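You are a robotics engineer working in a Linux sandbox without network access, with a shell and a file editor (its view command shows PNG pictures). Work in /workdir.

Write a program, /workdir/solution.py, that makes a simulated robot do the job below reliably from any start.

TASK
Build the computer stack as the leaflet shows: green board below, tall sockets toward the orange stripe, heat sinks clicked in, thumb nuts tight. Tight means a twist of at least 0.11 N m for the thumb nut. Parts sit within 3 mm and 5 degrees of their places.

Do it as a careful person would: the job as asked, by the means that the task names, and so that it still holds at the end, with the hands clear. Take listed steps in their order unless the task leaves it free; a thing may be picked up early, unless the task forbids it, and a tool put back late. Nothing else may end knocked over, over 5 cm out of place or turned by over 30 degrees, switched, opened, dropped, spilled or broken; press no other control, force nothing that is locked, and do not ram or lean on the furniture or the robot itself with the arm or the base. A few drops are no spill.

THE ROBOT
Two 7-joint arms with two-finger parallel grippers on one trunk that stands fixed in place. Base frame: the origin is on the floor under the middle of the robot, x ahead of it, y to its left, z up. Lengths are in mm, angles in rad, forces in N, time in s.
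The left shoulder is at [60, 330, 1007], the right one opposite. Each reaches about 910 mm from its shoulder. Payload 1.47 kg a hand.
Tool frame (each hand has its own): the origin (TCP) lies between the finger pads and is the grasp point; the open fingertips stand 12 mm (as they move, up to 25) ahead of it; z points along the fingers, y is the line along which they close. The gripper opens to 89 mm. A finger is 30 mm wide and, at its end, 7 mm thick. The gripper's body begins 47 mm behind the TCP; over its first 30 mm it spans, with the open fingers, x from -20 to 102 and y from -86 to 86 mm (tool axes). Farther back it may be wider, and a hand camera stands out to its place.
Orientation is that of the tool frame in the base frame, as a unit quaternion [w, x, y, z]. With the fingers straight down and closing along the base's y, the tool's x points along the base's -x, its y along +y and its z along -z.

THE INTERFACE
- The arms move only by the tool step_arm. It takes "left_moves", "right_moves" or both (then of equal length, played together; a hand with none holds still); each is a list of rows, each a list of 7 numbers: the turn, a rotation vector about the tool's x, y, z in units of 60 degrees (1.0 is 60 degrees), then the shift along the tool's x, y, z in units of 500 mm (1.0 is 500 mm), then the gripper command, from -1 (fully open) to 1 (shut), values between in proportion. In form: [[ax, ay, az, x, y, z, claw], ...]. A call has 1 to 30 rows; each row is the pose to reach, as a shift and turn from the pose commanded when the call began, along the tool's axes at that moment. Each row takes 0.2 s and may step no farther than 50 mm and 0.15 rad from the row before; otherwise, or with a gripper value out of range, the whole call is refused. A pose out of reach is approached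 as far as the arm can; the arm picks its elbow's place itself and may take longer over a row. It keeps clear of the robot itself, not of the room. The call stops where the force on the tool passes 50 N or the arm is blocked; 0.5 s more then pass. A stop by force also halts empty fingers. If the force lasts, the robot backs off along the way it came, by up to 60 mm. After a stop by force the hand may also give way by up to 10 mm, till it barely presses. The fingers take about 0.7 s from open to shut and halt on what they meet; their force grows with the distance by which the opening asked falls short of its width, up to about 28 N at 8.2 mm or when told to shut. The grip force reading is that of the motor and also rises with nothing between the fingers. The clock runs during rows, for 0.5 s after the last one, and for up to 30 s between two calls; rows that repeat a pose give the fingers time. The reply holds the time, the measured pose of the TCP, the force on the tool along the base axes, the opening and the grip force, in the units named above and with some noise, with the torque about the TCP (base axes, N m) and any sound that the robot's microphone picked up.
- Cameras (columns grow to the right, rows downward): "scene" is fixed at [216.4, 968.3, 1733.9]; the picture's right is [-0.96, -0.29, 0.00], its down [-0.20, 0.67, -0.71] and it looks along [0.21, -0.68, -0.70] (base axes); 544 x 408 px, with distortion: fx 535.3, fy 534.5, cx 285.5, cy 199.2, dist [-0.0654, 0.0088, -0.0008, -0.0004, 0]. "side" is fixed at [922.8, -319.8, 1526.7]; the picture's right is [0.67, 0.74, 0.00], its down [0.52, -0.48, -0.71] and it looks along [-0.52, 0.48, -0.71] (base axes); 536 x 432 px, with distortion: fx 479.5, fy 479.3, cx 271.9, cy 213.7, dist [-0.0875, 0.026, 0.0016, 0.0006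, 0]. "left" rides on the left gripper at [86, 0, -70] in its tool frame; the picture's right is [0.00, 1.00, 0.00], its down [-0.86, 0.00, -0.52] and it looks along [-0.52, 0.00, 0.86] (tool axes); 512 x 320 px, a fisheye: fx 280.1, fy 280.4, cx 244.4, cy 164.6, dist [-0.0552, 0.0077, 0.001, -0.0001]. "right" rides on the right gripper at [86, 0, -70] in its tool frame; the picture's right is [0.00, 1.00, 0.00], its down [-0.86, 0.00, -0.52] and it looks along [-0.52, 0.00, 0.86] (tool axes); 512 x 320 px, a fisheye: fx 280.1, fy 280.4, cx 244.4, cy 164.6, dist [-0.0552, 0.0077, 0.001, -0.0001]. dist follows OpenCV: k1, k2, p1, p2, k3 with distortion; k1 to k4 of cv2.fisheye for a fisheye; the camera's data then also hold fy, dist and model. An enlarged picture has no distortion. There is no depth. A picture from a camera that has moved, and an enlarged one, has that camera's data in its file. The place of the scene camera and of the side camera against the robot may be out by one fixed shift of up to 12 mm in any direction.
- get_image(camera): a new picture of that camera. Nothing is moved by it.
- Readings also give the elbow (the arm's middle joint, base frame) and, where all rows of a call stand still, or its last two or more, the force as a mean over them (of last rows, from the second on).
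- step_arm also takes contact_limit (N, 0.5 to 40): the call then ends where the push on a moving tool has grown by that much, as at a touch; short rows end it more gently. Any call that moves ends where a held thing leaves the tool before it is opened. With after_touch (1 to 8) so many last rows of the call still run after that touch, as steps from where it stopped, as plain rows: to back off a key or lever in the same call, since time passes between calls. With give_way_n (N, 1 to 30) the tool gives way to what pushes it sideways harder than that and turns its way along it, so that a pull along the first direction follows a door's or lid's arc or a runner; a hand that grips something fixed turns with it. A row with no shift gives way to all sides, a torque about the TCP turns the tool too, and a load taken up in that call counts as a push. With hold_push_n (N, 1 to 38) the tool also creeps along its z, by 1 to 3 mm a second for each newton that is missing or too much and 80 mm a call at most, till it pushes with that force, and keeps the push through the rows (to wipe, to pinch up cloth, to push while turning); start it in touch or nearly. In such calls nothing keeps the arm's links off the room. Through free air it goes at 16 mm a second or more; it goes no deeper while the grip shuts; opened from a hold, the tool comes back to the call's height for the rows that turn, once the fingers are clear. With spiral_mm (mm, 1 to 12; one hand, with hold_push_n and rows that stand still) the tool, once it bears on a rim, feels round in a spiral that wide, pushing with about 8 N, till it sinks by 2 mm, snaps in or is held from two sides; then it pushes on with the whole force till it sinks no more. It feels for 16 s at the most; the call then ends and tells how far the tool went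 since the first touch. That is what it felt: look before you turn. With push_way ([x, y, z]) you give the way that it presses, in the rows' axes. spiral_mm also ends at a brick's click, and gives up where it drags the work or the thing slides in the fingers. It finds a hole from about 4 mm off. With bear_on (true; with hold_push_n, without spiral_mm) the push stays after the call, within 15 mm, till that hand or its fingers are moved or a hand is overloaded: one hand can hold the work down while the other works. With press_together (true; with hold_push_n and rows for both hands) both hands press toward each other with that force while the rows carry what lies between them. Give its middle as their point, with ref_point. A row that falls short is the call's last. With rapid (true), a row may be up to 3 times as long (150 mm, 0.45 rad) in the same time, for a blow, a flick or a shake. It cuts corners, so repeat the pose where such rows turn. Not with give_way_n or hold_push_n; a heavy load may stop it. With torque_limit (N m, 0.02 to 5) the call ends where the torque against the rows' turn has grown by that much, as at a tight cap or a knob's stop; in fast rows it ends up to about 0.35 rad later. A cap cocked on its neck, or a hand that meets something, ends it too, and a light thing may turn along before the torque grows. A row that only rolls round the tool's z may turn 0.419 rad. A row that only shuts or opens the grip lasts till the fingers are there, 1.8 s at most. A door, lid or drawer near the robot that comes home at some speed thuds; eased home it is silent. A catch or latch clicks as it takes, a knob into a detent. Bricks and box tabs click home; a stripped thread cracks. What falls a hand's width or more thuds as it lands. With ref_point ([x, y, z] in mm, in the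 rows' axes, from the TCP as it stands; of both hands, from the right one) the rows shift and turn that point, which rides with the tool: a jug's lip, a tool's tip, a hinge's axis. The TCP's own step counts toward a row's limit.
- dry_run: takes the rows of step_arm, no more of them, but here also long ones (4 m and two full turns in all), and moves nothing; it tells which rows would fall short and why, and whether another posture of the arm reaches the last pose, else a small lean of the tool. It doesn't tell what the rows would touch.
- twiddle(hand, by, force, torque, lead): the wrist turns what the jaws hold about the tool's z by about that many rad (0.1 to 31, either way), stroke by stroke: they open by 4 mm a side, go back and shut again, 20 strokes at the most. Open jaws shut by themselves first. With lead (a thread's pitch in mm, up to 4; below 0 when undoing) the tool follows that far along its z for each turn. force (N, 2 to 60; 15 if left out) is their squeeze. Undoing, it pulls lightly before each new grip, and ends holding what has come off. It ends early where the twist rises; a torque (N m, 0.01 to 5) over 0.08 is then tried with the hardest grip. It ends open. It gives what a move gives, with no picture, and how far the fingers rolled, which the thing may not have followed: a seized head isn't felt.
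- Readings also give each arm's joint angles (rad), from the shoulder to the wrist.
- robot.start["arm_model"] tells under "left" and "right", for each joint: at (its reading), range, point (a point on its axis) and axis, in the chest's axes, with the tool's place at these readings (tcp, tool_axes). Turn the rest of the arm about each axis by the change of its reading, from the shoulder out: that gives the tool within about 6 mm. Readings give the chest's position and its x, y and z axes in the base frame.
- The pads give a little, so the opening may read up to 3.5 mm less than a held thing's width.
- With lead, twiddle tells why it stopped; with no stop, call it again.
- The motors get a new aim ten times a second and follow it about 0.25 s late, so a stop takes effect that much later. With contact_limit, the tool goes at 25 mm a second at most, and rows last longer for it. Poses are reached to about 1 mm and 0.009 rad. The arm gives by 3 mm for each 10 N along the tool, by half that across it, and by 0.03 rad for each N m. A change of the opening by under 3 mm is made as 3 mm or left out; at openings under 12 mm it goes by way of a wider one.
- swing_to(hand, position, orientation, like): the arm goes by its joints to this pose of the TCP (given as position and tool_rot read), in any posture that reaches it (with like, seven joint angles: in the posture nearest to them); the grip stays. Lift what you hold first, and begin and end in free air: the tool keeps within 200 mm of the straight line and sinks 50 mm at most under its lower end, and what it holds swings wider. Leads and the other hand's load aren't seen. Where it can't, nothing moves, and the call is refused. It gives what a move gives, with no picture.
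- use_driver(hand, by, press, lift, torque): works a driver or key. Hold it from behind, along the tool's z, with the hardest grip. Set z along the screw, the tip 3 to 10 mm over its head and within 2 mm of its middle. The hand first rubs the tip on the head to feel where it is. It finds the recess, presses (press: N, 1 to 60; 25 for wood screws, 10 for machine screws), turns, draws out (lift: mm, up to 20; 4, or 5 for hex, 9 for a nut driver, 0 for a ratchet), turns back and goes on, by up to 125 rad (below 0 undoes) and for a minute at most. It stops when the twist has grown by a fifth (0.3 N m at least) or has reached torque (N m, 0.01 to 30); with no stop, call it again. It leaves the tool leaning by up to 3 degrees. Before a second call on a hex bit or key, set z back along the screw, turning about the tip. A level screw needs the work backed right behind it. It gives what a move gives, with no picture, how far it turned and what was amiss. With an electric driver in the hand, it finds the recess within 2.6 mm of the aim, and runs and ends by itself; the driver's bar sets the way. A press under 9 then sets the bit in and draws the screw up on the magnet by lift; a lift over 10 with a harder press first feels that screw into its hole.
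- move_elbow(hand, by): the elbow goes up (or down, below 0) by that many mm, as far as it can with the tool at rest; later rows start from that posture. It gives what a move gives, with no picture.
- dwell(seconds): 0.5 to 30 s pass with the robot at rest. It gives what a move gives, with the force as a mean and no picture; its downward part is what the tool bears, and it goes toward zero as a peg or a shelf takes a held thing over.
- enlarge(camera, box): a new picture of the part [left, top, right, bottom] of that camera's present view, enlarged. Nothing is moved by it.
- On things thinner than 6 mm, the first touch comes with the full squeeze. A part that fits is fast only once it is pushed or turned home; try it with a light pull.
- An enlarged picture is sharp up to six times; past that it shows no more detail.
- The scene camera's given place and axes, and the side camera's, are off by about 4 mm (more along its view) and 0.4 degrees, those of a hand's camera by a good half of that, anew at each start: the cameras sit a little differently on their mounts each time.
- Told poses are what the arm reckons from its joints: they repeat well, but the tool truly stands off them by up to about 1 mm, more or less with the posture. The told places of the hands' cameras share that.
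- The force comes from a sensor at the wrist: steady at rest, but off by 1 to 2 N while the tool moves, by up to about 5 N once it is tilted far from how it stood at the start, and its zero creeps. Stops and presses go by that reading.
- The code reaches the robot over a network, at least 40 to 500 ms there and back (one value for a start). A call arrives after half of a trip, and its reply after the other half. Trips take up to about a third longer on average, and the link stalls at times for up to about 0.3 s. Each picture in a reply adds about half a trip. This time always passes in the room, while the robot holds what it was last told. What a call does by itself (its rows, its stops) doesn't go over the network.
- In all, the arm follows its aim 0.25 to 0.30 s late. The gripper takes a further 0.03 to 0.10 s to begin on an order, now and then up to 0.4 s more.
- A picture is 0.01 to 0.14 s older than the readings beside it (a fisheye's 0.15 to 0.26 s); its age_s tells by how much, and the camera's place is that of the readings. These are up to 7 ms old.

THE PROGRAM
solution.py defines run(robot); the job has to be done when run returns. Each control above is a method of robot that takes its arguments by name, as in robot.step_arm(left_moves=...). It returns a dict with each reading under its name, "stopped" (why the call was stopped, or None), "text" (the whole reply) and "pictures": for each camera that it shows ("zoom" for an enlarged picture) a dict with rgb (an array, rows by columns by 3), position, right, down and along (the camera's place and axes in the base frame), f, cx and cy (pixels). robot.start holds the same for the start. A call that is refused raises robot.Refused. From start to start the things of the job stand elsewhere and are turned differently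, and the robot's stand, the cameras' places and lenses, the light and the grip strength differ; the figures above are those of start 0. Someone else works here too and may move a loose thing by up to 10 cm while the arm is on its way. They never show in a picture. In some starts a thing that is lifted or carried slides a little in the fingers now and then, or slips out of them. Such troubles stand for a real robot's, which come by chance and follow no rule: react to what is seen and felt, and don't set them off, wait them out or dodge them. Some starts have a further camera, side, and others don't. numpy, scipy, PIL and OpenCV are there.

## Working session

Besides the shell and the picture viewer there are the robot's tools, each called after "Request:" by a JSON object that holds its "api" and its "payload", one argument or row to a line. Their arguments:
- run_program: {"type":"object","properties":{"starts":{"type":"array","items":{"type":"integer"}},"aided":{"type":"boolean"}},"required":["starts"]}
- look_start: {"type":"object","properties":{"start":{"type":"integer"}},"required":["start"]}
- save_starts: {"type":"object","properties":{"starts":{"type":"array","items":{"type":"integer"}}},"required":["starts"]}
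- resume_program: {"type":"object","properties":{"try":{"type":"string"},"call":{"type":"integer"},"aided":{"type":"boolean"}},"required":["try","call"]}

Start 0 reads:
t: 0.0
left_position: [442.4, 134.8, 1027.7]
left_tool_rot: [0.0, -0.001, 1.0, 0.001]
left_ft_force: [0.0, 0.0, 0.0]
left_torque: [0.0, 0.0, 0.0]
left_width: 88.8
left_grasp_force: 0.1
left_joint angles: [0.976, -0.185, -0.463, 2.042, -0.087, 1.267, -2.595]
left_elbow: [75.1, 349.9, 1303.8]
right_position: [407.1, -220.0, 1030.9]
right_tool_rot: [0.001, 0.0, 1.0, 0.0]
right_ft_force: [0.0, 0.0, 0.0]
right_torque: [0.0, 0.0, 0.0]
right_width: 88.8
right_grasp_force: 0.0
right_joint angles: [1.368, -0.635, -0.82, 2.217, -0.457, 1.408, -2.405]
right_elbow: [69.2, -480.0, 1264.3]
chest position: [0.3, 0.1, 1006.9]
chest axes: [[1.0, 0.0004, 0.0], [-0.0004, 1.0, 0.0], [0.0, 0.0, 1.0]]
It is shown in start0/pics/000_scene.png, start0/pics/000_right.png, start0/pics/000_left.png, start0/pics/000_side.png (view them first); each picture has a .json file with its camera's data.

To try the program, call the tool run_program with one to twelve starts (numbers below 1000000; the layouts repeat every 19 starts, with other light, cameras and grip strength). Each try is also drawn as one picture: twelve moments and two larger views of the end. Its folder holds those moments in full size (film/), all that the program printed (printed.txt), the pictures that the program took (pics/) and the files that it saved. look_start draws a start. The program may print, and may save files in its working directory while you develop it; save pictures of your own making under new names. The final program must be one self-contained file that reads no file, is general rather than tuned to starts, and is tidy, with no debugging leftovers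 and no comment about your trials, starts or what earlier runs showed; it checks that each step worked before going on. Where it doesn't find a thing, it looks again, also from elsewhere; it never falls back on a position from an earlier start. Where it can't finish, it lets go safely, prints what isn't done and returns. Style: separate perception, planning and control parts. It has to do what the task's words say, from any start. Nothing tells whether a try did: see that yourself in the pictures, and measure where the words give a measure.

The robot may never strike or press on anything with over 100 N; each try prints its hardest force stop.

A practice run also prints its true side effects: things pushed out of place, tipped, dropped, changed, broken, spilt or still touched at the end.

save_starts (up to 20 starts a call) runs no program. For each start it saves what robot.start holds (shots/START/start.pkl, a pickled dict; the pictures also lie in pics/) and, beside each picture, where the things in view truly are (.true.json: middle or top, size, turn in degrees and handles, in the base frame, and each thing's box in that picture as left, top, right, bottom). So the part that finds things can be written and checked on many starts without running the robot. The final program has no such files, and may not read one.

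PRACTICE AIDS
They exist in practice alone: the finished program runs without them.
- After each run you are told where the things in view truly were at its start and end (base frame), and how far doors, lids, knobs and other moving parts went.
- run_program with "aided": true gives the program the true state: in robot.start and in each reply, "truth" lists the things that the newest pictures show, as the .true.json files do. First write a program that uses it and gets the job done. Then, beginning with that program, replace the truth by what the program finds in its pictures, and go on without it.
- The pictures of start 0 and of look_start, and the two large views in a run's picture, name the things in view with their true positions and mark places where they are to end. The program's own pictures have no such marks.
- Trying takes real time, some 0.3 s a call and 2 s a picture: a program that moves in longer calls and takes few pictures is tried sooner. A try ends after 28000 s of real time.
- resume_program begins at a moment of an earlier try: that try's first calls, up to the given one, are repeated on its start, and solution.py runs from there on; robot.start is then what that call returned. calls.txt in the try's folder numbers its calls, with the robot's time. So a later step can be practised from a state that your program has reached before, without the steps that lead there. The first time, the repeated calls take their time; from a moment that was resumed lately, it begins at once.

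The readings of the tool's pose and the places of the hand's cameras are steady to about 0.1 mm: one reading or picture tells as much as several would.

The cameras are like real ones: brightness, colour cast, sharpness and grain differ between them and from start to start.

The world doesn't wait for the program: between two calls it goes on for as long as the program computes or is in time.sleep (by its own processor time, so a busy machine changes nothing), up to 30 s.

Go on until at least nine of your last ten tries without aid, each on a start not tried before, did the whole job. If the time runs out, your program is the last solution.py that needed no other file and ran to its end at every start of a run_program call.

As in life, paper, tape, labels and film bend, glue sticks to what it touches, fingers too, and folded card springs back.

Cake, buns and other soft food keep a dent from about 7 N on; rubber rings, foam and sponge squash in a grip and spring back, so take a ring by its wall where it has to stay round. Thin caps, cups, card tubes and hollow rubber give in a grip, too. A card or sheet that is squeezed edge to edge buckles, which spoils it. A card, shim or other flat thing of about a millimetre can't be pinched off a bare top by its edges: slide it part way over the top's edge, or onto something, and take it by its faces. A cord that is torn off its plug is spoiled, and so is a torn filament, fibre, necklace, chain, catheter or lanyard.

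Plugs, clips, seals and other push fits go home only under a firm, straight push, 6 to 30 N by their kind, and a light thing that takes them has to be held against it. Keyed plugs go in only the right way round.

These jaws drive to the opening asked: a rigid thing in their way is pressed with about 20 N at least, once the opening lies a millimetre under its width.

```bash
cd /workdir; ls -laR . | head -60; cat start0/pics/*.json
```

```text
.:
total 16
drwxr-xr-x  4 agent agent 4096 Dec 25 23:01 .
drwxr-xr-x 22 root  root  4096 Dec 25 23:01 ..
drwxr-xr-x  2 agent agent 4096 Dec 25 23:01 pics
drwxr-xr-x  3 agent agent 4096 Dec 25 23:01 start0

./pics:
total 8
drwxr-xr-x 2 agent agent 4096 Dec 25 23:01 .
drwxr-xr-x 4 agent agent 4096 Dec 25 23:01 ..

./start0:
total 12
drwxr-xr-x 3 agent agent 4096 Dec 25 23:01 .
drwxr-xr-x 4 agent agent 4096 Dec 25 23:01 ..
drwxr-xr-x 2 agent agent 4096 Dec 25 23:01 pics

./start0/pics:
total 1128
drwxr-xr-x 2 agent agent   4096 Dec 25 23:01 .
drwxr-xr-x 3 agent agent   4096 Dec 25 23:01 ..
-rw-r--r-- 1 agent agent    265 Jan  1  1970 000_left.json
-rw-r--r-- 1 agent agent 233287 Jan  1  1970 000_left.png
-rw-r--r-- 1 agent agent    271 Jan  1  1970 000_right.json
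-rw-r--r-- 1 agent agent 246600 Jan  1  1970 000_right.png
-rw-r--r-- 1 agent agent    274 Jan  1  1970 000_scene.json
-rw-r--r-- 1 agent agent 291068 Jan  1  1970 000_scene.png
-rw-r--r-- 1 agent agent    272 Jan  1  1970 000_side.json
-rw-r--r-- 1 agent agent 349307 Jan  1  1970 000_side.png
{"position": [357.1, 134.7, 1097.6], "right": [-0.0013, 1.0, 0.0007], "down": [0.856, 0.0007, 0.517], "along": [0.517, 0.0014, -0.856], "f": 280.1, "cx": 244.4, "cy": 164.6, "fy": 280.4, "dist": [-0.0552, 0.0077, 0.001, -0.0001], "model": "fisheye", "age_s": 0.241}{"position": [321.0, -219.5, 1101.8], "right": [0.0001, 1.0, -0.0006], "down": [0.8548, 0.0002, 0.5189], "along": [0.5189, -0.0006, -0.8548], "f": 280.1, "cx": 244.4, "cy": 164.6, "fy": 280.4, "dist": [-0.0552, 0.0077, 0.001, -0.0001], "model": "fisheye", "age_s": 0.201}{"position": [216.4, 968.3, 1733.9], "right": [-0.9566, -0.2913, 0.0], "down": [-0.204, 0.6697, -0.714], "along": [0.208, -0.6831, -0.7001], "f": 535.3, "cx": 285.5, "cy": 199.2, "fy": 534.5, "dist": [-0.0654, 0.0088, -0.0008, -0.0004, 0], "model": "radial", "age_s": 0.023}{"position": [922.8, -319.8, 1526.7], "right": [0.6742, 0.7385, 0.0], "down": [0.5223, -0.4768, -0.707], "along": [-0.5221, 0.4766, -0.7073], "f": 479.5, "cx": 271.9, "cy": 213.7, "fy": 479.3, "dist": [-0.0875, 0.026, 0.0016, 0.0006, 0], "model": "radial", "age_s": 0.028}
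```

View /workdir/start0/pics/000_scene.png

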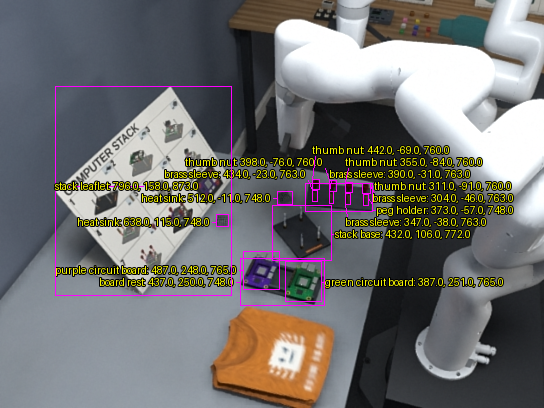

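View /workdir/start0/pics/000_right.png

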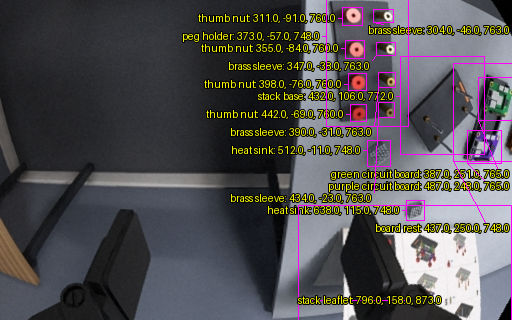

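View /workdir/start0/pics/000_left.png

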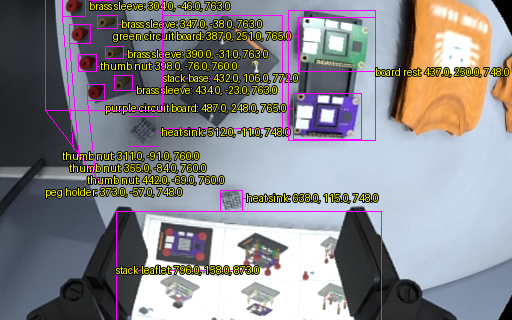

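View /workdir/start0/pics/000_side.png

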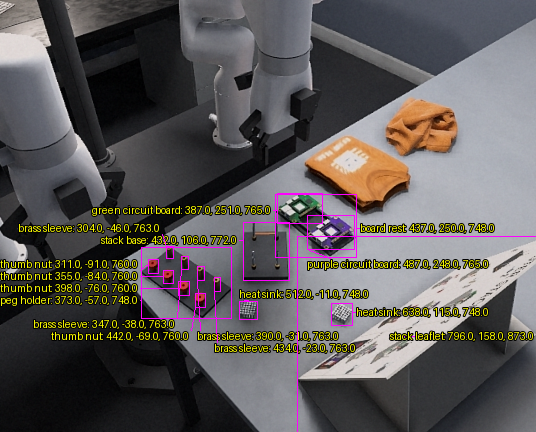

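Request:
{"api": "save_starts", "payload": {
  "starts": [0,1,2,3,4,5,6,7,8,9,10,11,12,13,14,15,16,17,18]
}}

```text
shots/0: start.pkl, pics/000_scene.true.json, pics/000_right.true.json, pics/000_left.true.json, pics/000_side.true.json
shots/1: start.pkl, pics/000_scene.true.json, pics/000_right.true.json, pics/000_left.true.json, pics/000_side.true.json
shots/2: start.pkl, pics/000_scene.true.json, pics/000_right.true.json, pics/000_left.true.json, pics/000_side.true.json
shots/3: start.pkl, pics/000_scene.true.json, pics/000_right.true.json, pics/000_left.true.json, pics/000_side.true.json
shots/4: start.pkl, pics/000_scene.true.json, pics/000_right.true.json, pics/000_left.true.json, pics/000_side.true.json
shots/5: start.pkl, pics/000_scene.true.json, pics/000_right.true.json, pics/000_left.true.json, pics/000_side.true.json
shots/6: start.pkl, pics/000_scene.true.json, pics/000_right.true.json, pics/000_left.true.json, pics/000_side.true.json
shots/7: start.pkl, pics/000_scene.true.json, pics/000_right.true.json, pics/000_left.true.json, pics/000_side.true.json
shots/8: start.pkl, pics/000_scene.true.json, pics/000_right.true.json, pics/000_left.true.json, pics/000_side.true.json
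shots/9: start.pkl, pics/000_scene.true.json, pics/000_right.true.json, pics/000_left.true.json, pics/000_side.true.json
shots/10: start.pkl, pics/000_scene.true.json, pics/000_right.true.json, pics/000_left.true.json, pics/000_side.true.json
shots/11: start.pkl, pics/000_scene.true.json, pics/000_right.true.json, pics/000_left.true.json, pics/000_side.true.json
shots/12: start.pkl, pics/000_scene.true.json, pics/000_right.true.json, pics/000_left.true.json, pics/000_side.true.json
shots/13: start.pkl, pics/000_scene.true.json, pics/000_right.true.json, pics/000_left.true.json, pics/000_side.true.json
shots/14: start.pkl, pics/000_scene.true.json, pics/000_right.true.json, pics/000_left.true.json, pics/000_side.true.json
shots/15: start.pkl, pics/000_scene.true.json, pics/000_right.true.json, pics/000_left.true.json, pics/000_side.true.json
shots/16: start.pkl, pics/000_scene.true.json, pics/000_right.true.json, pics/000_left.true.json, pics/000_side.true.json
shots/17: start.pkl, pics/000_scene.true.json, pics/000_right.true.json, pics/000_left.true.json, pics/000_side.true.json
shots/18: start.pkl, pics/000_scene.true.json, pics/000_right.true.json, pics/000_left.true.json, pics/000_side.true.json
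```

```bash
cd /workdir; nproc; free -g; python3 -V; python3 -c "import cv2, numpy, scipy; print(cv2.__version__, numpy.__version__, scipy.__version__)"; pip list 2>/dev/null | head -50
```

```text
2
               total        used        free      shared  buff/cache   available
Mem:               3           0           3           0           0           3
Swap:              0           0           0
Python 3.13.15
4.12.0 2.3.5 1.16.1
```

```bash
cd /workdir; ls shots/0 shots/0/pics; cat shots/0/pics/000_side.true.json; python3 -c "
import pickle
d=pickle.load(open('shots/0/start.pkl','rb'))
for k,v in d.items():
    if k=='pictures':
        for c,p in v.items(): print(c,{a:(b.shape if a=='rgb' else b) for a,b in p.items()})
    else: print(k,repr(v))
"
```

```text
shots/0:
pics
start.pkl

shots/0/pics:
000_left.json
000_left.png
000_left.true.json
000_right.json
000_right.png
000_right.true.json
000_scene.json
000_scene.png
000_scene.true.json
000_side.json
000_side.png
000_side.true.json
{"time_s": 0.0, "things": [{"name": "stack base", "centre": [432.0, 106.0, 772.0], "size": [124.0, 92.0, 65.0], "yaw": 138.0, "tilt": 0, "foot_top_z": [740.0, 805.0], "box": [243, 222, 289, 280]}, {"name": "green circuit board", "centre": [387.0, 251.0, 765.0], "size": [89.0, 58.0, 16.0], "yaw": -92.0, "tilt": 0, "foot_top_z": [757.0, 773.0], "box": [277, 193, 322, 223]}, {"name": "purple circuit board", "centre": [487.0, 248.0, 765.0], "size": [89.0, 58.0, 16.0], "yaw": -92.0, "tilt": 0, "foot_top_z": [757.0, 773.0], "box": [307, 215, 354, 249]}, {"name": "brass sleeve", "centre": [304.0, -46.0, 763.0], "size": [11.0, 11.0, 30.0], "yaw": -80.0, "tilt": 0, "foot_top_z": [748.0, 778.0], "box": [166, 246, 173, 258]}, {"name": "brass sleeve", "centre": [347.0, -38.0, 763.0], "size":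 [11.0, 11.0, 30.0], "yaw": -80.0, "tilt": 0, "foot_top_z": [748.0, 778.0], "box": [181, 256, 188, 269]}, {"name": "brass sleeve", "centre": [390.0, -31.0, 763.0], "size": [11.0, 11.0, 30.0], "yaw": -80.0, "tilt": 0, "foot_top_z": [748.0, 778.0], "box": [197, 266, 204, 280]}, {"name": "brass sleeve", "centre": [434.0, -23.0, 763.0], "size": [11.0, 11.0, 30.0], "yaw": -80.0, "tilt": 0, "foot_top_z": [748.0, 778.0], "box": [214, 277, 220, 291]}, {"name": "heat sink", "centre": [512.0, -11.0, 748.0], "size": [28.0, 28.0, 16.0], "yaw": 131.0, "tilt": 0, "foot_top_z": [740.0, 756.0], "box": [239, 301, 257, 319]}, {"name": "heat sink", "centre": [638.0, 115.0, 748.0], "size": [28.0, 28.0, 16.0], "yaw": -76.0, "tilt": 0, "foot_top_z": [740.0, 756.0], "box": [331, 303, 352, 325]}, {"name": "thumb nut", "centre": [311.0, -91.0, 760.0], "size": [19.0, 19.0, 24.0], "yaw": 100.0, "tilt": 0, "foot_top_z": [748.0, 772.0], "box": [148, 259, 158, 273]}, {"name": "thumb nut", "centre": [355.0, -84.0, 760.0], "size": [19.0, 19.0, 24.0], "yaw": 100.0, "tilt": 0, "foot_top_z": [748.0, 772.0], "box": [163, 270, 173, 283]}, {"name": "thumb nut", "centre": [398.0, -76.0, 760.0], "size": [19.0, 19.0, 24.0], "yaw": 100.0, "tilt": 0, "foot_top_z": [748.0, 772.0], "box": [178, 281, 189, 295]}, {"name": "thumb nut", "centre": [442.0, -69.0, 760.0], "size": [19.0, 19.0, 24.0], "yaw": 100.0, "tilt": 0, "foot_top_z": [748.0, 772.0], "box": [195, 293, 205, 307]}, {"name": "board rest", "centre": [437.0, 250.0, 748.0], "size": [80.0, 176.0, 17.0], "yaw": -92.0, "tilt": 0, "foot_top_z": [740.0, 757.0], "box": [275, 194, 356, 257]}, {"name": "peg holder", "centre": [373.0, -57.0, 748.0], "size": [84.0, 172.0, 16.0], "yaw": -80.0, "tilt": 0, "foot_top_z": [740.0, 756.0], "box": [141, 247, 231, 318]}, {"name":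 "stack leaflet", "centre": [796.0, 158.0, 873.0], "size": [420.0, 193.0, 265.0], "yaw": -97.0, "tilt": 0, "foot_top_z": [740.0, 1005.0], "box": [297, 236, 549, 440]}]}stopped None
text 't: 0.0\nleft_position: [442.4, 134.8, 1027.7]\nleft_tool_rot: [0.0, -0.001, 1.0, 0.001]\nleft_ft_force: [0.0, 0.0, 0.0]\nleft_torque: [0.0, 0.0, 0.0]\nleft_width: 88.8\nleft_grasp_force: 0.1\nleft_joint angles: [0.976, -0.185, -0.463, 2.042, -0.087, 1.267, -2.595]\nleft_elbow: [75.1, 349.9, 1303.8]\nright_position: [407.1, -220.0, 1030.9]\nright_tool_rot: [0.001, 0.0, 1.0, 0.0]\nright_ft_force: [0.0, 0.0, 0.0]\nright_torque: [0.0, 0.0, 0.0]\nright_width: 88.8\nright_grasp_force: 0.0\nright_joint angles: [1.368, -0.635, -0.82, 2.217, -0.457, 1.408, -2.405]\nright_elbow: [69.2, -480.0, 1264.3]\nchest position: [0.3, 0.1, 1006.9]\nchest axes: [[1.0, 0.0004, 0.0], [-0.0004, 1.0, 0.0], [0.0, 0.0, 1.0]]'
t 0.0
left_position [442.4, 134.8, 1027.7]
left_tool_rot [0.0, -0.001, 1.0, 0.001]
left_ft_force [0.0, 0.0, 0.0]
left_torque [0.0, 0.0, 0.0]
left_width 88.8
left_grasp_force 0.1
left_joint angles [0.976, -0.185, -0.463, 2.042, -0.087, 1.267, -2.595]
left_elbow [75.1, 349.9, 1303.8]
right_position [407.1, -220.0, 1030.9]
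right_tool_rot [0.001, 0.0, 1.0, 0.0]
right_ft_force [0.0, 0.0, 0.0]
right_torque [0.0, 0.0, 0.0]
right_width 88.8
right_grasp_force 0.0
right_joint angles [1.368, -0.635, -0.82, 2.217, -0.457, 1.408, -2.405]
right_elbow [69.2, -480.0, 1264.3]
chest position [0.3, 0.1, 1006.9]
chest axes [[1.0, 0.0004, 0.0], [-0.0004, 1.0, 0.0], [0.0, 0.0, 1.0]]
scene {'position': array([ 216.4,  968.3, 1733.9]), 'right': array([-0.9566, -0.2913,  0.    ]), 'down': array([-0.204 ,  0.6697, -0.714 ]), 'along': array([ 0.208 , -0.6831, -0.7001]), 'f': 535.3, 'cx': 285.5, 'cy': 199.2, 'fy': 534.5, 'dist': array([-0.0654,  0.0088, -0.0008, -0.0004,  0.    ]), 'model': 'radial', 'age_s': 0.023, 'rgb': (408, 544, 3)}
right {'position': array([ 321. , -219.5, 1101.8]), 'right': array([ 1.e-04,  1.e+00, -6.e-04]), 'down': array([8.548e-01, 2.000e-04, 5.189e-01]), 'along': array([ 5.189e-01, -6.000e-04, -8.548e-01]), 'f': 280.1, 'cx': 244.4, 'cy': 164.6, 'fy': 280.4, 'dist': array([-0.0552,  0.0077,  0.001 , -0.0001]), 'model': 'fisheye', 'age_s': 0.201, 'rgb': (320, 512, 3)}
left {'position': array([ 357.1,  134.7, 1097.6]), 'right': array([-1.3e-03,  1.0e+00,  7.0e-04]), 'down': array([8.56e-01, 7.00e-04, 5.17e-01]), 'along': array([ 0.517 ,  0.0014, -0.856 ]), 'f': 280.1, 'cx': 244.4, 'cy': 164.6, 'fy': 280.4, 'dist': array([-0.0552,  0.0077,  0.001 , -0.0001]), 'model': 'fisheye', 'age_s': 0.241, 'rgb': (320, 512, 3)}
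side {'position': array([ 922.8, -319.8, 1526.7]), 'right': array([0.6742, 0.7385, 0.    ]), 'down': array([ 0.5223, -0.4768, -0.707 ]), 'along': array([-0.5221,  0.4766, -0.7073]), 'f': 479.5, 'cx': 271.9, 'cy': 213.7, 'fy': 479.3, 'dist': array([-0.0875,  0.026 ,  0.0016,  0.0006,  0.    ]), 'model': 'radial', 'age_s': 0.028, 'rgb': (432, 536, 3)}
arm_model {'left': {'at': [0.97494, -0.18483, -0.46251, 2.04221, -0.08657, 1.26746, -2.59565], 'range': [[-3.05433, 3.05433], [-2.02458, 2.05949], [-3.05433, 3.05433], [-0.05236, 3.15905], [-3.05433, 3.05433], [-1.65806, 3.10669], [-3.05433, 3.05433]], 'point': [[60.0, 330.0, 0.0], [60.0, 330.0, 0.0], [29.8, 374.6, 288.0], [75.1, 349.5, 296.6], [377.7, 173.8, 267.6], [377.7, 173.8, 267.6], [442.6, 134.5, 170.5]], 'axis': [[0.0, 0.0, -1.0], [0.8276, 0.5613, 0.0], [0.1031, -0.1521, -0.983], [0.4944, 0.8653, -0.082], [-0.8157, 0.4945, 0.3], [0.5185, 0.8551, 0.0005], [0.0008, -0.001, 1.0]], 'slides': [False, False, False, False, False, False, False], 'tcp': [442.5, 134.6, 20.7], 'tool_axes': [[-1.0, -0.0008, 0.0008], [-0.0008, 1.0, 0.001], [-0.0008, 0.001, -1.0]]}, 'right': {'at': [1.36781, -0.63617, -0.8203, 2.21692, -0.45675, 1.40848, -2.40594], 'range': [[-3.05433, 3.05433], [-2.02458, 2.05949], [-3.05433, 3.05433], [-0.05236, 3.15905], [-3.05433, 3.05433], [-1.65806, 3.10669], [-3.05433, 3.05433]], 'point': [[60.0, -330.0, 0.0], [60.0, -330.0, 0.0], [24.9, -500.5, 235.7], [68.3, -480.0, 257.0], [350.3, -271.2, 270.6], [350.3, -271.2, 270.6], [406.8, -220.2, 173.6]], 'axis': [[0.0, 0.0, 1.0], [-0.9795, 0.2015, 0.0], [-0.1197, -0.5819, 0.8044], [-0.5495, 0.7137, 0.4345], [0.7323, 0.6617, -0.1608], [-0.6705, 0.7419, -0.0009], [0.0012, -0.0001, -1.0]], 'slides': [False, False, False, False, False, False, False], 'tcp': [407.0, -220.3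, 23.8], 'tool_axes': [[-1.0, 0.0008, -0.0012], [0.0008, 1.0, -0.0001], [0.0012, -0.0001, -1.0]]}}
```

```bash
cd /workdir; python3 -c "
import pickle, json, glob
import numpy as np, cv2
for s in range(19):
    d=pickle.load(open(f'shots/{s}/start.pkl','rb'))
    th={}
    for f in sorted(glob.glob(f'shots/{s}/pics/*.true.json')):
        for t in json.load(open(f))['things']:
            th[(t['name'],tuple(t['centre']))]=t
    print('==',s,list(d['pictures']),d['left_position'],d['right_position'],d['chest position'])
    for k,t in sorted(th.items()):
        if t['name'] in('brass sleeve','thumb nut') : continue
        print('   ',t['name'],t['centre'],t['size'],t['yaw'],t['foot_top_z'])
    print('   ',[ (t['name'][:5],t['size']) for t in th.values() if t['name'] in('brass sleeve','thumb nut')])
ims=[]
for s in range(19):
    d=pickle.load(open(f'shots/{s}/start.pkl','rb'))
    im=cv2.resize(d['pictures']['scene']['rgb'],(544,408))
    cv2.putText(im,str(s),(5,25),0,1,(255,255,0),2)
    ims.append(im)
ims.append(np.zeros_like(ims[0]))
for j in range(2):
    rows=[np.hstack(ims[j*9+i*3:j*9+i*3+3]) for i in range(3)]
    cv2.imwrite(f'/tmp/m{j}.png',np.vstack(rows)[:,:,::-1])
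"
```

```text
== 0 ['scene', 'right', 'left', 'side'] [442.4, 134.8, 1027.7] [407.1, -220.0, 1030.9] [0.3, 0.1, 1006.9]
    board rest [437.0, 250.0, 748.0] [80.0, 176.0, 17.0] -92.0 [740.0, 757.0]
    green circuit board [387.0, 251.0, 765.0] [89.0, 58.0, 16.0] -92.0 [757.0, 773.0]
    heat sink [512.0, -11.0, 748.0] [28.0, 28.0, 16.0] 131.0 [740.0, 756.0]
    heat sink [638.0, 115.0, 748.0] [28.0, 28.0, 16.0] -76.0 [740.0, 756.0]
    peg holder [373.0, -57.0, 748.0] [84.0, 172.0, 16.0] -80.0 [740.0, 756.0]
    purple circuit board [487.0, 248.0, 765.0] [89.0, 58.0, 16.0] -92.0 [757.0, 773.0]
    stack base [432.0, 106.0, 772.0] [124.0, 92.0, 65.0] 138.0 [740.0, 805.0]
    stack leaflet [796.0, 158.0, 873.0] [420.0, 193.0, 265.0] -97.0 [740.0, 1005.0]
    [('brass', [11.0, 11.0, 30.0]), ('brass', [11.0, 11.0, 30.0]), ('brass', [11.0, 11.0, 30.0]), ('brass', [11.0, 11.0, 30.0]), ('thumb', [19.0, 19.0, 24.0]), ('thumb', [19.0, 19.0, 24.0]), ('thumb', [19.0, 19.0, 24.0]), ('thumb', [19.0, 19.0, 24.0])]
== 1 ['scene', 'right', 'left', 'side'] [378.3, 100.8, 1092.6] [413.5, -338.1, 1067.1] [-0.1, 0.1, 1007.0]
    board rest [438.0, 174.0, 748.0] [80.0, 176.0, 17.0] -89.0 [740.0, 757.0]
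    folded orange t-shirt [445.0, 345.0, 771.0] [189.0, 229.0, 21.0] -89.0 [761.0, 782.0]
    green circuit board [388.0, 172.0, 765.0] [89.0, 58.0, 16.0] -89.0 [757.0, 773.0]
    heat sink [403.0, 19.0, 748.0] [28.0, 28.0, 16.0] 163.0 [740.0, 756.0]
    heat sink [632.0, -146.0, 748.0] [28.0, 28.0, 16.0] -18.0 [740.0, 756.0]
    peg holder [507.0, -171.0, 748.0] [84.0, 172.0, 16.0] -93.0 [740.0, 756.0]
    purple circuit board [488.0, 174.0, 765.0] [89.0, 58.0, 16.0] -89.0 [757.0, 773.0]
    stack base [538.0, 2.0, 772.0] [124.0, 92.0, 65.0] -122.0 [740.0, 805.0]
    [('brass', [11.0, 11.0, 30.0]), ('brass', [11.0, 11.0, 30.0]), ('brass', [11.0, 11.0, 30.0]), ('brass', [11.0, 11.0, 30.0]), ('thumb', [19.0, 19.0, 24.0]), ('thumb', [19.0, 19.0, 24.0]), ('thumb', [19.0, 19.0, 24.0]), ('thumb', [19.0, 19.0, 24.0])]
== 2 ['scene', 'right', 'left', 'side'] [453.2, 93.1, 998.9] [385.7, -255.7, 1093.2] [0.1, 0.1, 1006.9]
    board rest [379.0, 209.0, 748.0] [80.0, 176.0, 17.0] -88.0 [740.0, 757.0]
    green circuit board [329.0, 207.0, 765.0] [89.0, 58.0, 16.0] -88.0 [757.0, 773.0]
    heat sink [525.0, -147.0, 748.0] [28.0, 28.0, 16.0] -136.0 [740.0, 756.0]
    heat sink [526.0, -97.0, 748.0] [28.0, 28.0, 16.0] -88.0 [740.0, 756.0]
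    peg holder [350.0, -116.0, 748.0] [84.0, 172.0, 16.0] -91.0 [740.0, 756.0]
    purple circuit board [429.0, 210.0, 765.0] [89.0, 58.0, 16.0] -88.0 [757.0, 773.0]
    stack base [456.0, 59.0, 772.0] [124.0, 92.0, 65.0] -21.0 [740.0, 805.0]
    stack leaflet [739.0, 132.0, 873.0] [420.0, 193.0, 265.0] -97.0 [740.0, 1005.0]
    [('brass', [11.0, 11.0, 30.0]), ('brass', [11.0, 11.0, 30.0]), ('brass', [11.0, 11.0, 30.0]), ('brass', [11.0, 11.0, 30.0]), ('thumb', [19.0, 19.0, 24.0]), ('thumb', [19.0, 19.0, 24.0]), ('thumb', [19.0, 19.0, 24.0]), ('thumb', [19.0, 19.0, 24.0])]
== 3 ['scene', 'right', 'left', 'side'] [394.2, 242.0, 1093.4] [428.3, -176.8, 1065.0] [0.0, 0.0, 1007.0]
    board rest [400.0, 280.0, 748.0] [80.0, 176.0, 17.0] -83.0 [740.0, 757.0]
    folded orange t-shirt [445.0, 495.0, 771.0] [189.0, 229.0, 21.0] -89.0 [761.0, 782.0]
    green circuit board [351.0, 273.0, 765.0] [89.0, 58.0, 16.0] -83.0 [757.0, 773.0]
    heat sink [337.0, 63.0, 748.0] [28.0, 28.0, 16.0] 131.0 [740.0, 756.0]
    heat sink [547.0, 90.0, 748.0] [28.0, 28.0, 16.0] 127.0 [740.0, 756.0]
    peg holder [513.0, -16.0, 748.0] [84.0, 172.0, 16.0] -84.0 [740.0, 756.0]
    purple circuit board [450.0, 285.0, 765.0] [89.0, 58.0, 16.0] -83.0 [757.0, 773.0]
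    stack base [435.0, 145.0, 772.0] [124.0, 92.0, 65.0] -86.0 [740.0, 805.0]
    [('brass', [11.0, 11.0, 30.0]), ('brass', [11.0, 11.0, 30.0]), ('brass', [11.0, 11.0, 30.0]), ('brass', [11.0, 11.0, 30.0]), ('thumb', [19.0, 19.0, 24.0]), ('thumb', [19.0, 19.0, 24.0]), ('thumb', [19.0, 19.0, 24.0]), ('thumb', [19.0, 19.0, 24.0])]
== 4 ['scene', 'right', 'left', 'side'] [451.3, 102.8, 984.1] [469.3, -211.9, 1005.4] [-0.1, -0.1, 1006.9]
    board rest [678.0, 124.0, 748.0] [80.0, 176.0, 17.0] -141.0 [740.0, 757.0]
    folded orange t-shirt [771.0, 283.0, 771.0] [189.0, 229.0, 21.0] -134.0 [761.0, 782.0]
    green circuit board [646.0, 163.0, 765.0] [89.0, 58.0, 16.0] -141.0 [757.0, 773.0]
    heat sink [653.0, -108.0, 748.0] [28.0, 28.0, 16.0] 164.0 [740.0, 756.0]
    heat sink [756.0, 28.0, 748.0] [28.0, 28.0, 16.0] 51.0 [740.0, 756.0]
    peg holder [418.0, -61.0, 748.0] [84.0, 172.0, 16.0] -135.0 [740.0, 756.0]
    purple circuit board [709.0, 85.0, 765.0] [89.0, 58.0, 16.0] -141.0 [757.0, 773.0]
    stack base [601.0, -10.0, 772.0] [124.0, 92.0, 65.0] 128.0 [740.0, 805.0]
    [('brass', [11.0, 11.0, 30.0]), ('brass', [11.0, 11.0, 30.0]), ('brass', [11.0, 11.0, 30.0]), ('brass', [11.0, 11.0, 30.0]), ('thumb', [19.0, 19.0, 24.0]), ('thumb', [19.0, 19.0, 24.0]), ('thumb', [19.0, 19.0, 24.0]), ('thumb', [19.0, 19.0, 24.0])]
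== 5 ['scene', 'right', 'left', 'side'] [438.1, 148.9, 1042.7] [387.6, -252.8, 1070.6] [-0.1, 0.1, 1007.1]
    board rest [394.0, 201.0, 748.0] [80.0, 176.0, 17.0] -107.0 [740.0, 757.0]
    green circuit board [346.0, 215.0, 765.0] [89.0, 58.0, 16.0] -107.0 [757.0, 773.0]
    heat sink [293.0, 32.0, 748.0] [28.0, 28.0, 16.0] 20.0 [740.0, 756.0]
    heat sink [544.0, 77.0, 748.0] [28.0, 28.0, 16.0] 142.0 [740.0, 756.0]
    peg holder [417.0, -110.0, 748.0] [84.0, 172.0, 16.0] -80.0 [740.0, 756.0]
    purple circuit board [441.0, 186.0, 765.0] [89.0, 58.0, 16.0] -107.0 [757.0, 773.0]
    stack base [427.0, 32.0, 772.0] [124.0, 92.0, 65.0] 26.0 [740.0, 805.0]
    stack leaflet [730.0, 93.0, 873.0] [420.0, 193.0, 265.0] -77.0 [740.0, 1005.0]
    [('brass', [11.0, 11.0, 30.0]), ('brass', [11.0, 11.0, 30.0]), ('brass', [11.0, 11.0, 30.0]), ('brass', [11.0, 11.0, 30.0]), ('thumb', [19.0, 19.0, 24.0]), ('thumb', [19.0, 19.0, 24.0]), ('thumb', [19.0, 19.0, 24.0]), ('thumb', [19.0, 19.0, 24.0])]
== 6 ['scene', 'right', 'left', 'side'] [443.7, 237.0, 1055.8] [420.2, -194.0, 1034.8] [-0.0, 0.1, 1006.9]
    board rest [400.0, 221.0, 748.0] [80.0, 176.0, 17.0] -90.0 [740.0, 757.0]
    folded orange t-shirt [395.0, 395.0, 771.0] [189.0, 229.0, 21.0] -89.0 [761.0, 782.0]
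    folded orange t-shirt [405.0, 400.0, 750.0] [189.0, 229.0, 21.0] -91.0 [738.0, 762.0]
    green circuit board [350.0, 220.0, 765.0] [89.0, 58.0, 16.0] -90.0 [757.0, 773.0]
    heat sink [473.0, -128.0, 748.0] [28.0, 28.0, 16.0] 68.0 [740.0, 756.0]
    heat sink [541.0, 215.0, 748.0] [28.0, 28.0, 16.0] 65.0 [740.0, 756.0]
    purple circuit board [450.0, 221.0, 765.0] [89.0, 58.0, 16.0] -90.0 [757.0, 773.0]
    stack base [327.0, 29.0, 772.0] [124.0, 92.0, 65.0] -158.0 [740.0, 805.0]
    [('brass', [11.0, 11.0, 30.0]), ('brass', [11.0, 11.0, 30.0]), ('brass', [11.0, 11.0, 30.0]), ('brass', [11.0, 11.0, 30.0]), ('thumb', [19.0, 19.0, 24.0]), ('thumb', [19.0, 19.0, 24.0]), ('thumb', [19.0, 19.0, 24.0]), ('thumb', [19.0, 19.0, 24.0])]
== 7 ['scene', 'right', 'left', 'side'] [428.5, 174.7, 1015.8] [436.7, -153.0, 1032.0] [0.0, -0.2, 1006.9]
    board rest [397.0, 251.0, 748.0] [80.0, 176.0, 17.0] -83.0 [740.0, 757.0]
    folded orange t-shirt [345.0, 445.0, 771.0] [189.0, 229.0, 21.0] -89.0 [761.0, 782.0]
    green circuit board [347.0, 244.0, 765.0] [89.0, 58.0, 16.0] -83.0 [757.0, 773.0]
    heat sink [514.0, -62.0, 748.0] [28.0, 28.0, 16.0] -16.0 [740.0, 756.0]
    heat sink [541.0, 255.0, 748.0] [28.0, 28.0, 16.0] 51.0 [740.0, 756.0]
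    peg holder [371.0, -50.0, 748.0] [84.0, 172.0, 16.0] -80.0 [740.0, 756.0]
    purple circuit board [446.0, 256.0, 765.0] [89.0, 58.0, 16.0] -83.0 [757.0, 773.0]
    stack base [433.0, 99.0, 772.0] [124.0, 92.0, 65.0] -40.0 [740.0, 805.0]
    [('brass', [11.0, 11.0, 30.0]), ('brass', [11.0, 11.0, 30.0]), ('brass', [11.0, 11.0, 30.0]), ('brass', [11.0, 11.0, 30.0]), ('thumb', [19.0, 19.0, 24.0]), ('thumb', [19.0, 19.0, 24.0]), ('thumb', [19.0, 19.0, 24.0]), ('thumb', [19.0, 19.0, 24.0])]
== 8 ['scene', 'right', 'left', 'side'] [431.8, 166.3, 1013.8] [419.9, -192.4, 1085.7] [0.0, 0.0, 1007.0]
    board rest [358.0, 249.0, 748.0] [80.0, 176.0, 17.0] -96.0 [740.0, 757.0]
    green circuit board [308.0, 254.0, 765.0] [89.0, 58.0, 16.0] -96.0 [757.0, 773.0]
    heat sink [513.0, -17.0, 748.0] [28.0, 28.0, 16.0] -72.0 [740.0, 756.0]
    heat sink [531.0, 155.0, 748.0] [28.0, 28.0, 16.0] -33.0 [740.0, 756.0]
    peg holder [366.0, -70.0, 748.0] [84.0, 172.0, 16.0] -83.0 [740.0, 756.0]
    purple circuit board [407.0, 243.0, 765.0] [89.0, 58.0, 16.0] -96.0 [757.0, 773.0]
    stack base [335.0, 100.0, 772.0] [124.0, 92.0, 65.0] 111.0 [740.0, 805.0]
    stack leaflet [728.0, 149.0, 873.0] [420.0, 193.0, 265.0] -94.0 [740.0, 1005.0]
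    [('brass', [11.0, 11.0, 30.0]), ('brass', [11.0, 11.0, 30.0]), ('brass', [11.0, 11.0, 30.0]), ('brass', [11.0, 11.0, 30.0]), ('thumb', [19.0, 19.0, 24.0]), ('thumb', [19.0, 19.0, 24.0]), ('thumb', [19.0, 19.0, 24.0]), ('thumb', [19.0, 19.0, 24.0])]
== 9 ['scene', 'right', 'left', 'side'] [437.7, 149.9, 1064.4] [424.9, -183.0, 1038.4] [0.1, 0.1, 1007.0]
    green circuit board [752.0, 148.0, 765.0] [89.0, 58.0, 16.0] -122.0 [757.0, 773.0]
    heat sink [734.0, 37.0, 748.0] [28.0, 28.0, 16.0] -102.0 [740.0, 756.0]
    heat sink [755.0, -20.0, 748.0] [28.0, 28.0, 16.0] -111.0 [740.0, 756.0]
    peg holder [535.0, -35.0, 748.0] [84.0, 172.0, 16.0] -126.0 [740.0, 756.0]
    purple circuit board [837.0, 94.0, 765.0] [89.0, 58.0, 16.0] -122.0 [757.0, 773.0]
    stack base [597.0, 108.0, 772.0] [124.0, 92.0, 65.0] 142.0 [740.0, 805.0]
    [('brass', [11.0, 11.0, 30.0]), ('brass', [11.0, 11.0, 30.0]), ('brass', [11.0, 11.0, 30.0]), ('brass', [11.0, 11.0, 30.0]), ('thumb', [19.0, 19.0, 24.0]), ('thumb', [19.0, 19.0, 24.0]), ('thumb', [19.0, 19.0, 24.0]), ('thumb', [19.0, 19.0, 24.0])]
== 10 ['scene', 'right', 'left', 'side'] [433.4, 161.9, 1047.7] [514.5, -223.1, 999.6] [-0.1, -0.1, 1007.0]
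    board rest [627.0, 157.0, 748.0] [80.0, 176.0, 17.0] -126.0 [740.0, 757.0]
    green circuit board [586.0, 186.0, 765.0] [89.0, 58.0, 16.0] -126.0 [757.0, 773.0]
    heat sink [516.0, -133.0, 748.0] [28.0, 28.0, 16.0] 42.0 [740.0, 756.0]
    heat sink [569.0, -81.0, 748.0] [28.0, 28.0, 16.0] -160.0 [740.0, 756.0]
    peg holder [425.0, -29.0, 748.0] [84.0, 172.0, 16.0] -132.0 [740.0, 756.0]
    purple circuit board [667.0, 127.0, 765.0] [89.0, 58.0, 16.0] -126.0 [757.0, 773.0]
    stack base [535.0, 43.0, 772.0] [124.0, 92.0, 65.0] -128.0 [740.0, 805.0]
    stack leaflet [776.0, -80.0, 873.0] [420.0, 193.0, 265.0] -135.0 [740.0, 1005.0]
    [('brass', [11.0, 11.0, 30.0]), ('brass', [11.0, 11.0, 30.0]), ('brass', [11.0, 11.0, 30.0]), ('brass', [11.0, 11.0, 30.0]), ('thumb', [19.0, 19.0, 24.0]), ('thumb', [19.0, 19.0, 24.0]), ('thumb', [19.0, 19.0, 24.0]), ('thumb', [19.0, 19.0, 24.0])]
== 11 ['scene', 'right', 'left', 'side'] [436.0, 155.3, 1046.2] [435.3, -157.8, 990.8] [-0.0, 0.0, 1007.3]
    board rest [346.0, 251.0, 748.0] [80.0, 176.0, 17.0] -92.0 [740.0, 757.0]
    green circuit board [296.0, 252.0, 765.0] [89.0, 58.0, 16.0] -92.0 [757.0, 773.0]
    heat sink [497.0, 89.0, 748.0] [28.0, 28.0, 16.0] 177.0 [740.0, 756.0]
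    heat sink [553.0, -9.0, 748.0] [28.0, 28.0, 16.0] 74.0 [740.0, 756.0]
    peg holder [415.0, -76.0, 748.0] [84.0, 172.0, 16.0] -87.0 [740.0, 756.0]
    purple circuit board [396.0, 249.0, 765.0] [89.0, 58.0, 16.0] -92.0 [757.0, 773.0]
    stack base [387.0, 100.0, 772.0] [124.0, 92.0, 65.0] 88.0 [740.0, 805.0]
    stack leaflet [746.0, 114.0, 873.0] [420.0, 193.0, 265.0] -89.0 [740.0, 1005.0]
    [('brass', [11.0, 11.0, 30.0]), ('brass', [11.0, 11.0, 30.0]), ('brass', [11.0, 11.0, 30.0]), ('brass', [11.0, 11.0, 30.0]), ('thumb', [19.0, 19.0, 24.0]), ('thumb', [19.0, 19.0, 24.0]), ('thumb', [19.0, 19.0, 24.0]), ('thumb', [19.0, 19.0, 24.0])]
== 12 ['scene', 'right', 'left', 'side'] [438.2, 148.7, 1070.0] [363.8, -145.4, 1079.9] [-0.1, -0.0, 1007.1]
    board rest [623.0, 161.0, 748.0] [80.0, 176.0, 17.0] -139.0 [740.0, 757.0]
    green circuit board [590.0, 198.0, 765.0] [89.0, 58.0, 16.0] -139.0 [757.0, 773.0]
    heat sink [623.0, -95.0, 748.0] [28.0, 28.0, 16.0] -91.0 [740.0, 756.0]
    heat sink [686.0, -52.0, 748.0] [28.0, 28.0, 16.0] -128.0 [740.0, 756.0]
    peg holder [385.0, -44.0, 748.0] [84.0, 172.0, 16.0] -154.0 [740.0, 756.0]
    purple circuit board [656.0, 123.0, 765.0] [89.0, 58.0, 16.0] -139.0 [757.0, 773.0]
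    stack base [522.0, 56.0, 772.0] [124.0, 92.0, 65.0] -96.0 [740.0, 805.0]
    [('brass', [11.0, 11.0, 30.0]), ('brass', [11.0, 11.0, 30.0]), ('brass', [11.0, 11.0, 30.0]), ('brass', [11.0, 11.0, 30.0]), ('thumb', [19.0, 19.0, 24.0]), ('thumb', [19.0, 19.0, 24.0]), ('thumb', [19.0, 19.0, 24.0]), ('thumb', [19.0, 19.0, 24.0])]
== 13 ['scene', 'right', 'left', 'side'] [425.3, 182.8, 1076.8] [429.9, -281.4, 1082.3] [0.1, -0.1, 1007.0]
    board rest [459.0, 205.0, 748.0] [80.0, 176.0, 17.0] -96.0 [740.0, 757.0]
    folded orange t-shirt [445.0, 395.0, 771.0] [189.0, 229.0, 21.0] -89.0 [761.0, 782.0]
    green circuit board [409.0, 210.0, 765.0] [89.0, 58.0, 16.0] -96.0 [757.0, 773.0]
    heat sink [613.0, 102.0, 748.0] [28.0, 28.0, 16.0] 37.0 [740.0, 756.0]
    heat sink [626.0, -160.0, 748.0] [28.0, 28.0, 16.0] 65.0 [740.0, 756.0]
    peg holder [466.0, -90.0, 748.0] [84.0, 172.0, 16.0] -93.0 [740.0, 756.0]
    purple circuit board [509.0, 200.0, 765.0] [89.0, 58.0, 16.0] -96.0 [757.0, 773.0]
    stack base [430.0, 59.0, 772.0] [124.0, 92.0, 65.0] -134.0 [740.0, 805.0]
    [('brass', [11.0, 11.0, 30.0]), ('brass', [11.0, 11.0, 30.0]), ('brass', [11.0, 11.0, 30.0]), ('brass', [11.0, 11.0, 30.0]), ('thumb', [19.0, 19.0, 24.0]), ('thumb', [19.0, 19.0, 24.0]), ('thumb', [19.0, 19.0, 24.0]), ('thumb', [19.0, 19.0, 24.0])]
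== 14 ['scene', 'right', 'left', 'side'] [425.4, 181.8, 1053.0] [438.8, -147.4, 997.8] [-0.0, 0.0, 1007.0]
    board rest [387.0, 254.0, 748.0] [80.0, 176.0, 17.0] -81.0 [740.0, 757.0]
    folded orange t-shirt [395.0, 445.0, 771.0] [189.0, 229.0, 21.0] -89.0 [761.0, 782.0]
    green circuit board [338.0, 245.0, 765.0] [89.0, 58.0, 16.0] -81.0 [757.0, 773.0]
    heat sink [513.0, 42.0, 748.0] [28.0, 28.0, 16.0] 101.0 [740.0, 756.0]
    heat sink [570.0, 75.0, 748.0] [28.0, 28.0, 16.0] -162.0 [740.0, 756.0]
    peg holder [374.0, -58.0, 748.0] [84.0, 172.0, 16.0] -99.0 [740.0, 756.0]
    purple circuit board [437.0, 261.0, 765.0] [89.0, 58.0, 16.0] -81.0 [757.0, 773.0]
    stack base [374.0, 101.0, 772.0] [124.0, 92.0, 65.0] 35.0 [740.0, 805.0]
    [('brass', [11.0, 11.0, 30.0]), ('brass', [11.0, 11.0, 30.0]), ('brass', [11.0, 11.0, 30.0]), ('brass', [11.0, 11.0, 30.0]), ('thumb', [19.0, 19.0, 24.0]), ('thumb', [19.0, 19.0, 24.0]), ('thumb', [19.0, 19.0, 24.0]), ('thumb', [19.0, 19.0, 24.0])]
== 15 ['scene', 'right', 'left', 'side'] [492.7, 207.0, 998.6] [437.6, -150.1, 1031.7] [-0.0, 0.1, 1007.0]
    board rest [483.0, 301.0, 748.0] [80.0, 176.0, 17.0] -89.0 [740.0, 757.0]
    green circuit board [433.0, 300.0, 765.0] [89.0, 58.0, 16.0] -89.0 [757.0, 773.0]
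    heat sink [328.0, 3.0, 748.0] [28.0, 28.0, 16.0] 108.0 [740.0, 756.0]
    heat sink [611.0, 278.0, 748.0] [28.0, 28.0, 16.0] 127.0 [740.0, 756.0]
    peg holder [456.0, -26.0, 748.0] [84.0, 172.0, 16.0] -87.0 [740.0, 756.0]
    purple circuit board [533.0, 301.0, 765.0] [89.0, 58.0, 16.0] -89.0 [757.0, 773.0]
    stack base [557.0, 140.0, 772.0] [124.0, 92.0, 65.0] 145.0 [740.0, 805.0]
    stack leaflet [806.0, 166.0, 873.0] [420.0, 193.0, 265.0] -94.0 [740.0, 1005.0]
    [('brass', [11.0, 11.0, 30.0]), ('brass', [11.0, 11.0, 30.0]), ('brass', [11.0, 11.0, 30.0]), ('brass', [11.0, 11.0, 30.0]), ('thumb', [19.0, 19.0, 24.0]), ('thumb', [19.0, 19.0, 24.0]), ('thumb', [19.0, 19.0, 24.0]), ('thumb', [19.0, 19.0, 24.0])]
== 16 ['scene', 'right', 'left', 'side'] [398.4, 235.6, 1041.7] [422.8, -188.2, 1028.9] [0.0, 0.0, 1007.0]
    board rest [363.0, 236.0, 748.0] [80.0, 176.0, 17.0] -88.0 [740.0, 757.0]
    folded orange t-shirt [345.0, 445.0, 771.0] [189.0, 229.0, 21.0] -89.0 [761.0, 782.0]
    green circuit board [313.0, 234.0, 765.0] [89.0, 58.0, 16.0] -88.0 [757.0, 773.0]
    heat sink [523.0, 107.0, 748.0] [28.0, 28.0, 16.0] -136.0 [740.0, 756.0]
    heat sink [603.0, -1.0, 748.0] [28.0, 28.0, 16.0] 69.0 [740.0, 756.0]
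    peg holder [442.0, -31.0, 748.0] [84.0, 172.0, 16.0] -75.0 [740.0, 756.0]
    purple circuit board [413.0, 238.0, 765.0] [89.0, 58.0, 16.0] -88.0 [757.0, 773.0]
    stack base [343.0, 111.0, 772.0] [124.0, 92.0, 65.0] -90.0 [740.0, 805.0]
    [('brass', [11.0, 11.0, 30.0]), ('brass', [11.0, 11.0, 30.0]), ('brass', [11.0, 11.0, 30.0]), ('brass', [11.0, 11.0, 30.0]), ('thumb', [19.0, 19.0, 24.0]), ('thumb', [19.0, 19.0, 24.0]), ('thumb', [19.0, 19.0, 24.0]), ('thumb', [19.0, 19.0, 24.0])]
== 17 ['scene', 'right', 'left', 'side'] [382.8, 81.9, 1086.2] [423.0, -188.2, 1025.1] [0.1, -0.1, 1006.9]
    board rest [416.0, 204.0, 748.0] [80.0, 176.0, 17.0] -92.0 [740.0, 757.0]
    folded orange t-shirt [445.0, 395.0, 771.0] [189.0, 229.0, 21.0] -89.0 [761.0, 782.0]
    green circuit board [366.0, 205.0, 765.0] [89.0, 58.0, 16.0] -92.0 [757.0, 773.0]
    heat sink [600.0, -18.0, 748.0] [28.0, 28.0, 16.0] -118.0 [740.0, 756.0]
    heat sink [614.0, -97.0, 748.0] [28.0, 28.0, 16.0] -128.0 [740.0, 756.0]
    peg holder [487.0, -104.0, 748.0] [84.0, 172.0, 16.0] -89.0 [740.0, 756.0]
    purple circuit board [466.0, 201.0, 765.0] [89.0, 58.0, 16.0] -92.0 [757.0, 773.0]
    stack base [437.0, 42.0, 772.0] [124.0, 92.0, 65.0] 74.0 [740.0, 805.0]
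    [('brass', [11.0, 11.0, 30.0]), ('brass', [11.0, 11.0, 30.0]), ('brass', [11.0, 11.0, 30.0]), ('brass', [11.0, 11.0, 30.0]), ('thumb', [19.0, 19.0, 24.0]), ('thumb', [19.0, 19.0, 24.0]), ('thumb', [19.0, 19.0, 24.0]), ('thumb', [19.0, 19.0, 24.0])]
== 18 ['scene', 'right', 'left', 'side'] [434.9, 156.6, 1051.1] [406.5, -220.8, 1062.7] [0.0, 0.1, 1006.9]
    board rest [391.0, 171.0, 748.0] [80.0, 176.0, 17.0] -84.0 [740.0, 757.0]
    folded orange t-shirt [395.0, 395.0, 771.0] [189.0, 229.0, 21.0] -89.0 [761.0, 782.0]
    green circuit board [341.0, 165.0, 765.0] [89.0, 58.0, 16.0] -84.0 [757.0, 773.0]
    heat sink [345.0, 32.0, 748.0] [28.0, 28.0, 16.0] 113.0 [740.0, 756.0]
    heat sink [461.0, -13.0, 748.0] [28.0, 28.0, 16.0] -122.0 [740.0, 756.0]
    peg holder [343.0, -117.0, 748.0] [84.0, 172.0, 16.0] -97.0 [740.0, 756.0]
    purple circuit board [441.0, 176.0, 765.0] [89.0, 58.0, 16.0] -84.0 [757.0, 773.0]
    stack base [575.0, 61.0, 772.0] [124.0, 92.0, 65.0] 122.0 [740.0, 805.0]
    [('brass', [11.0, 11.0, 30.0]), ('brass', [11.0, 11.0, 30.0]), ('brass', [11.0, 11.0, 30.0]), ('brass', [11.0, 11.0, 30.0]), ('thumb', [19.0, 19.0, 24.0]), ('thumb', [19.0, 19.0, 24.0]), ('thumb', [19.0, 19.0, 24.0]), ('thumb', [19.0, 19.0, 24.0])]
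```

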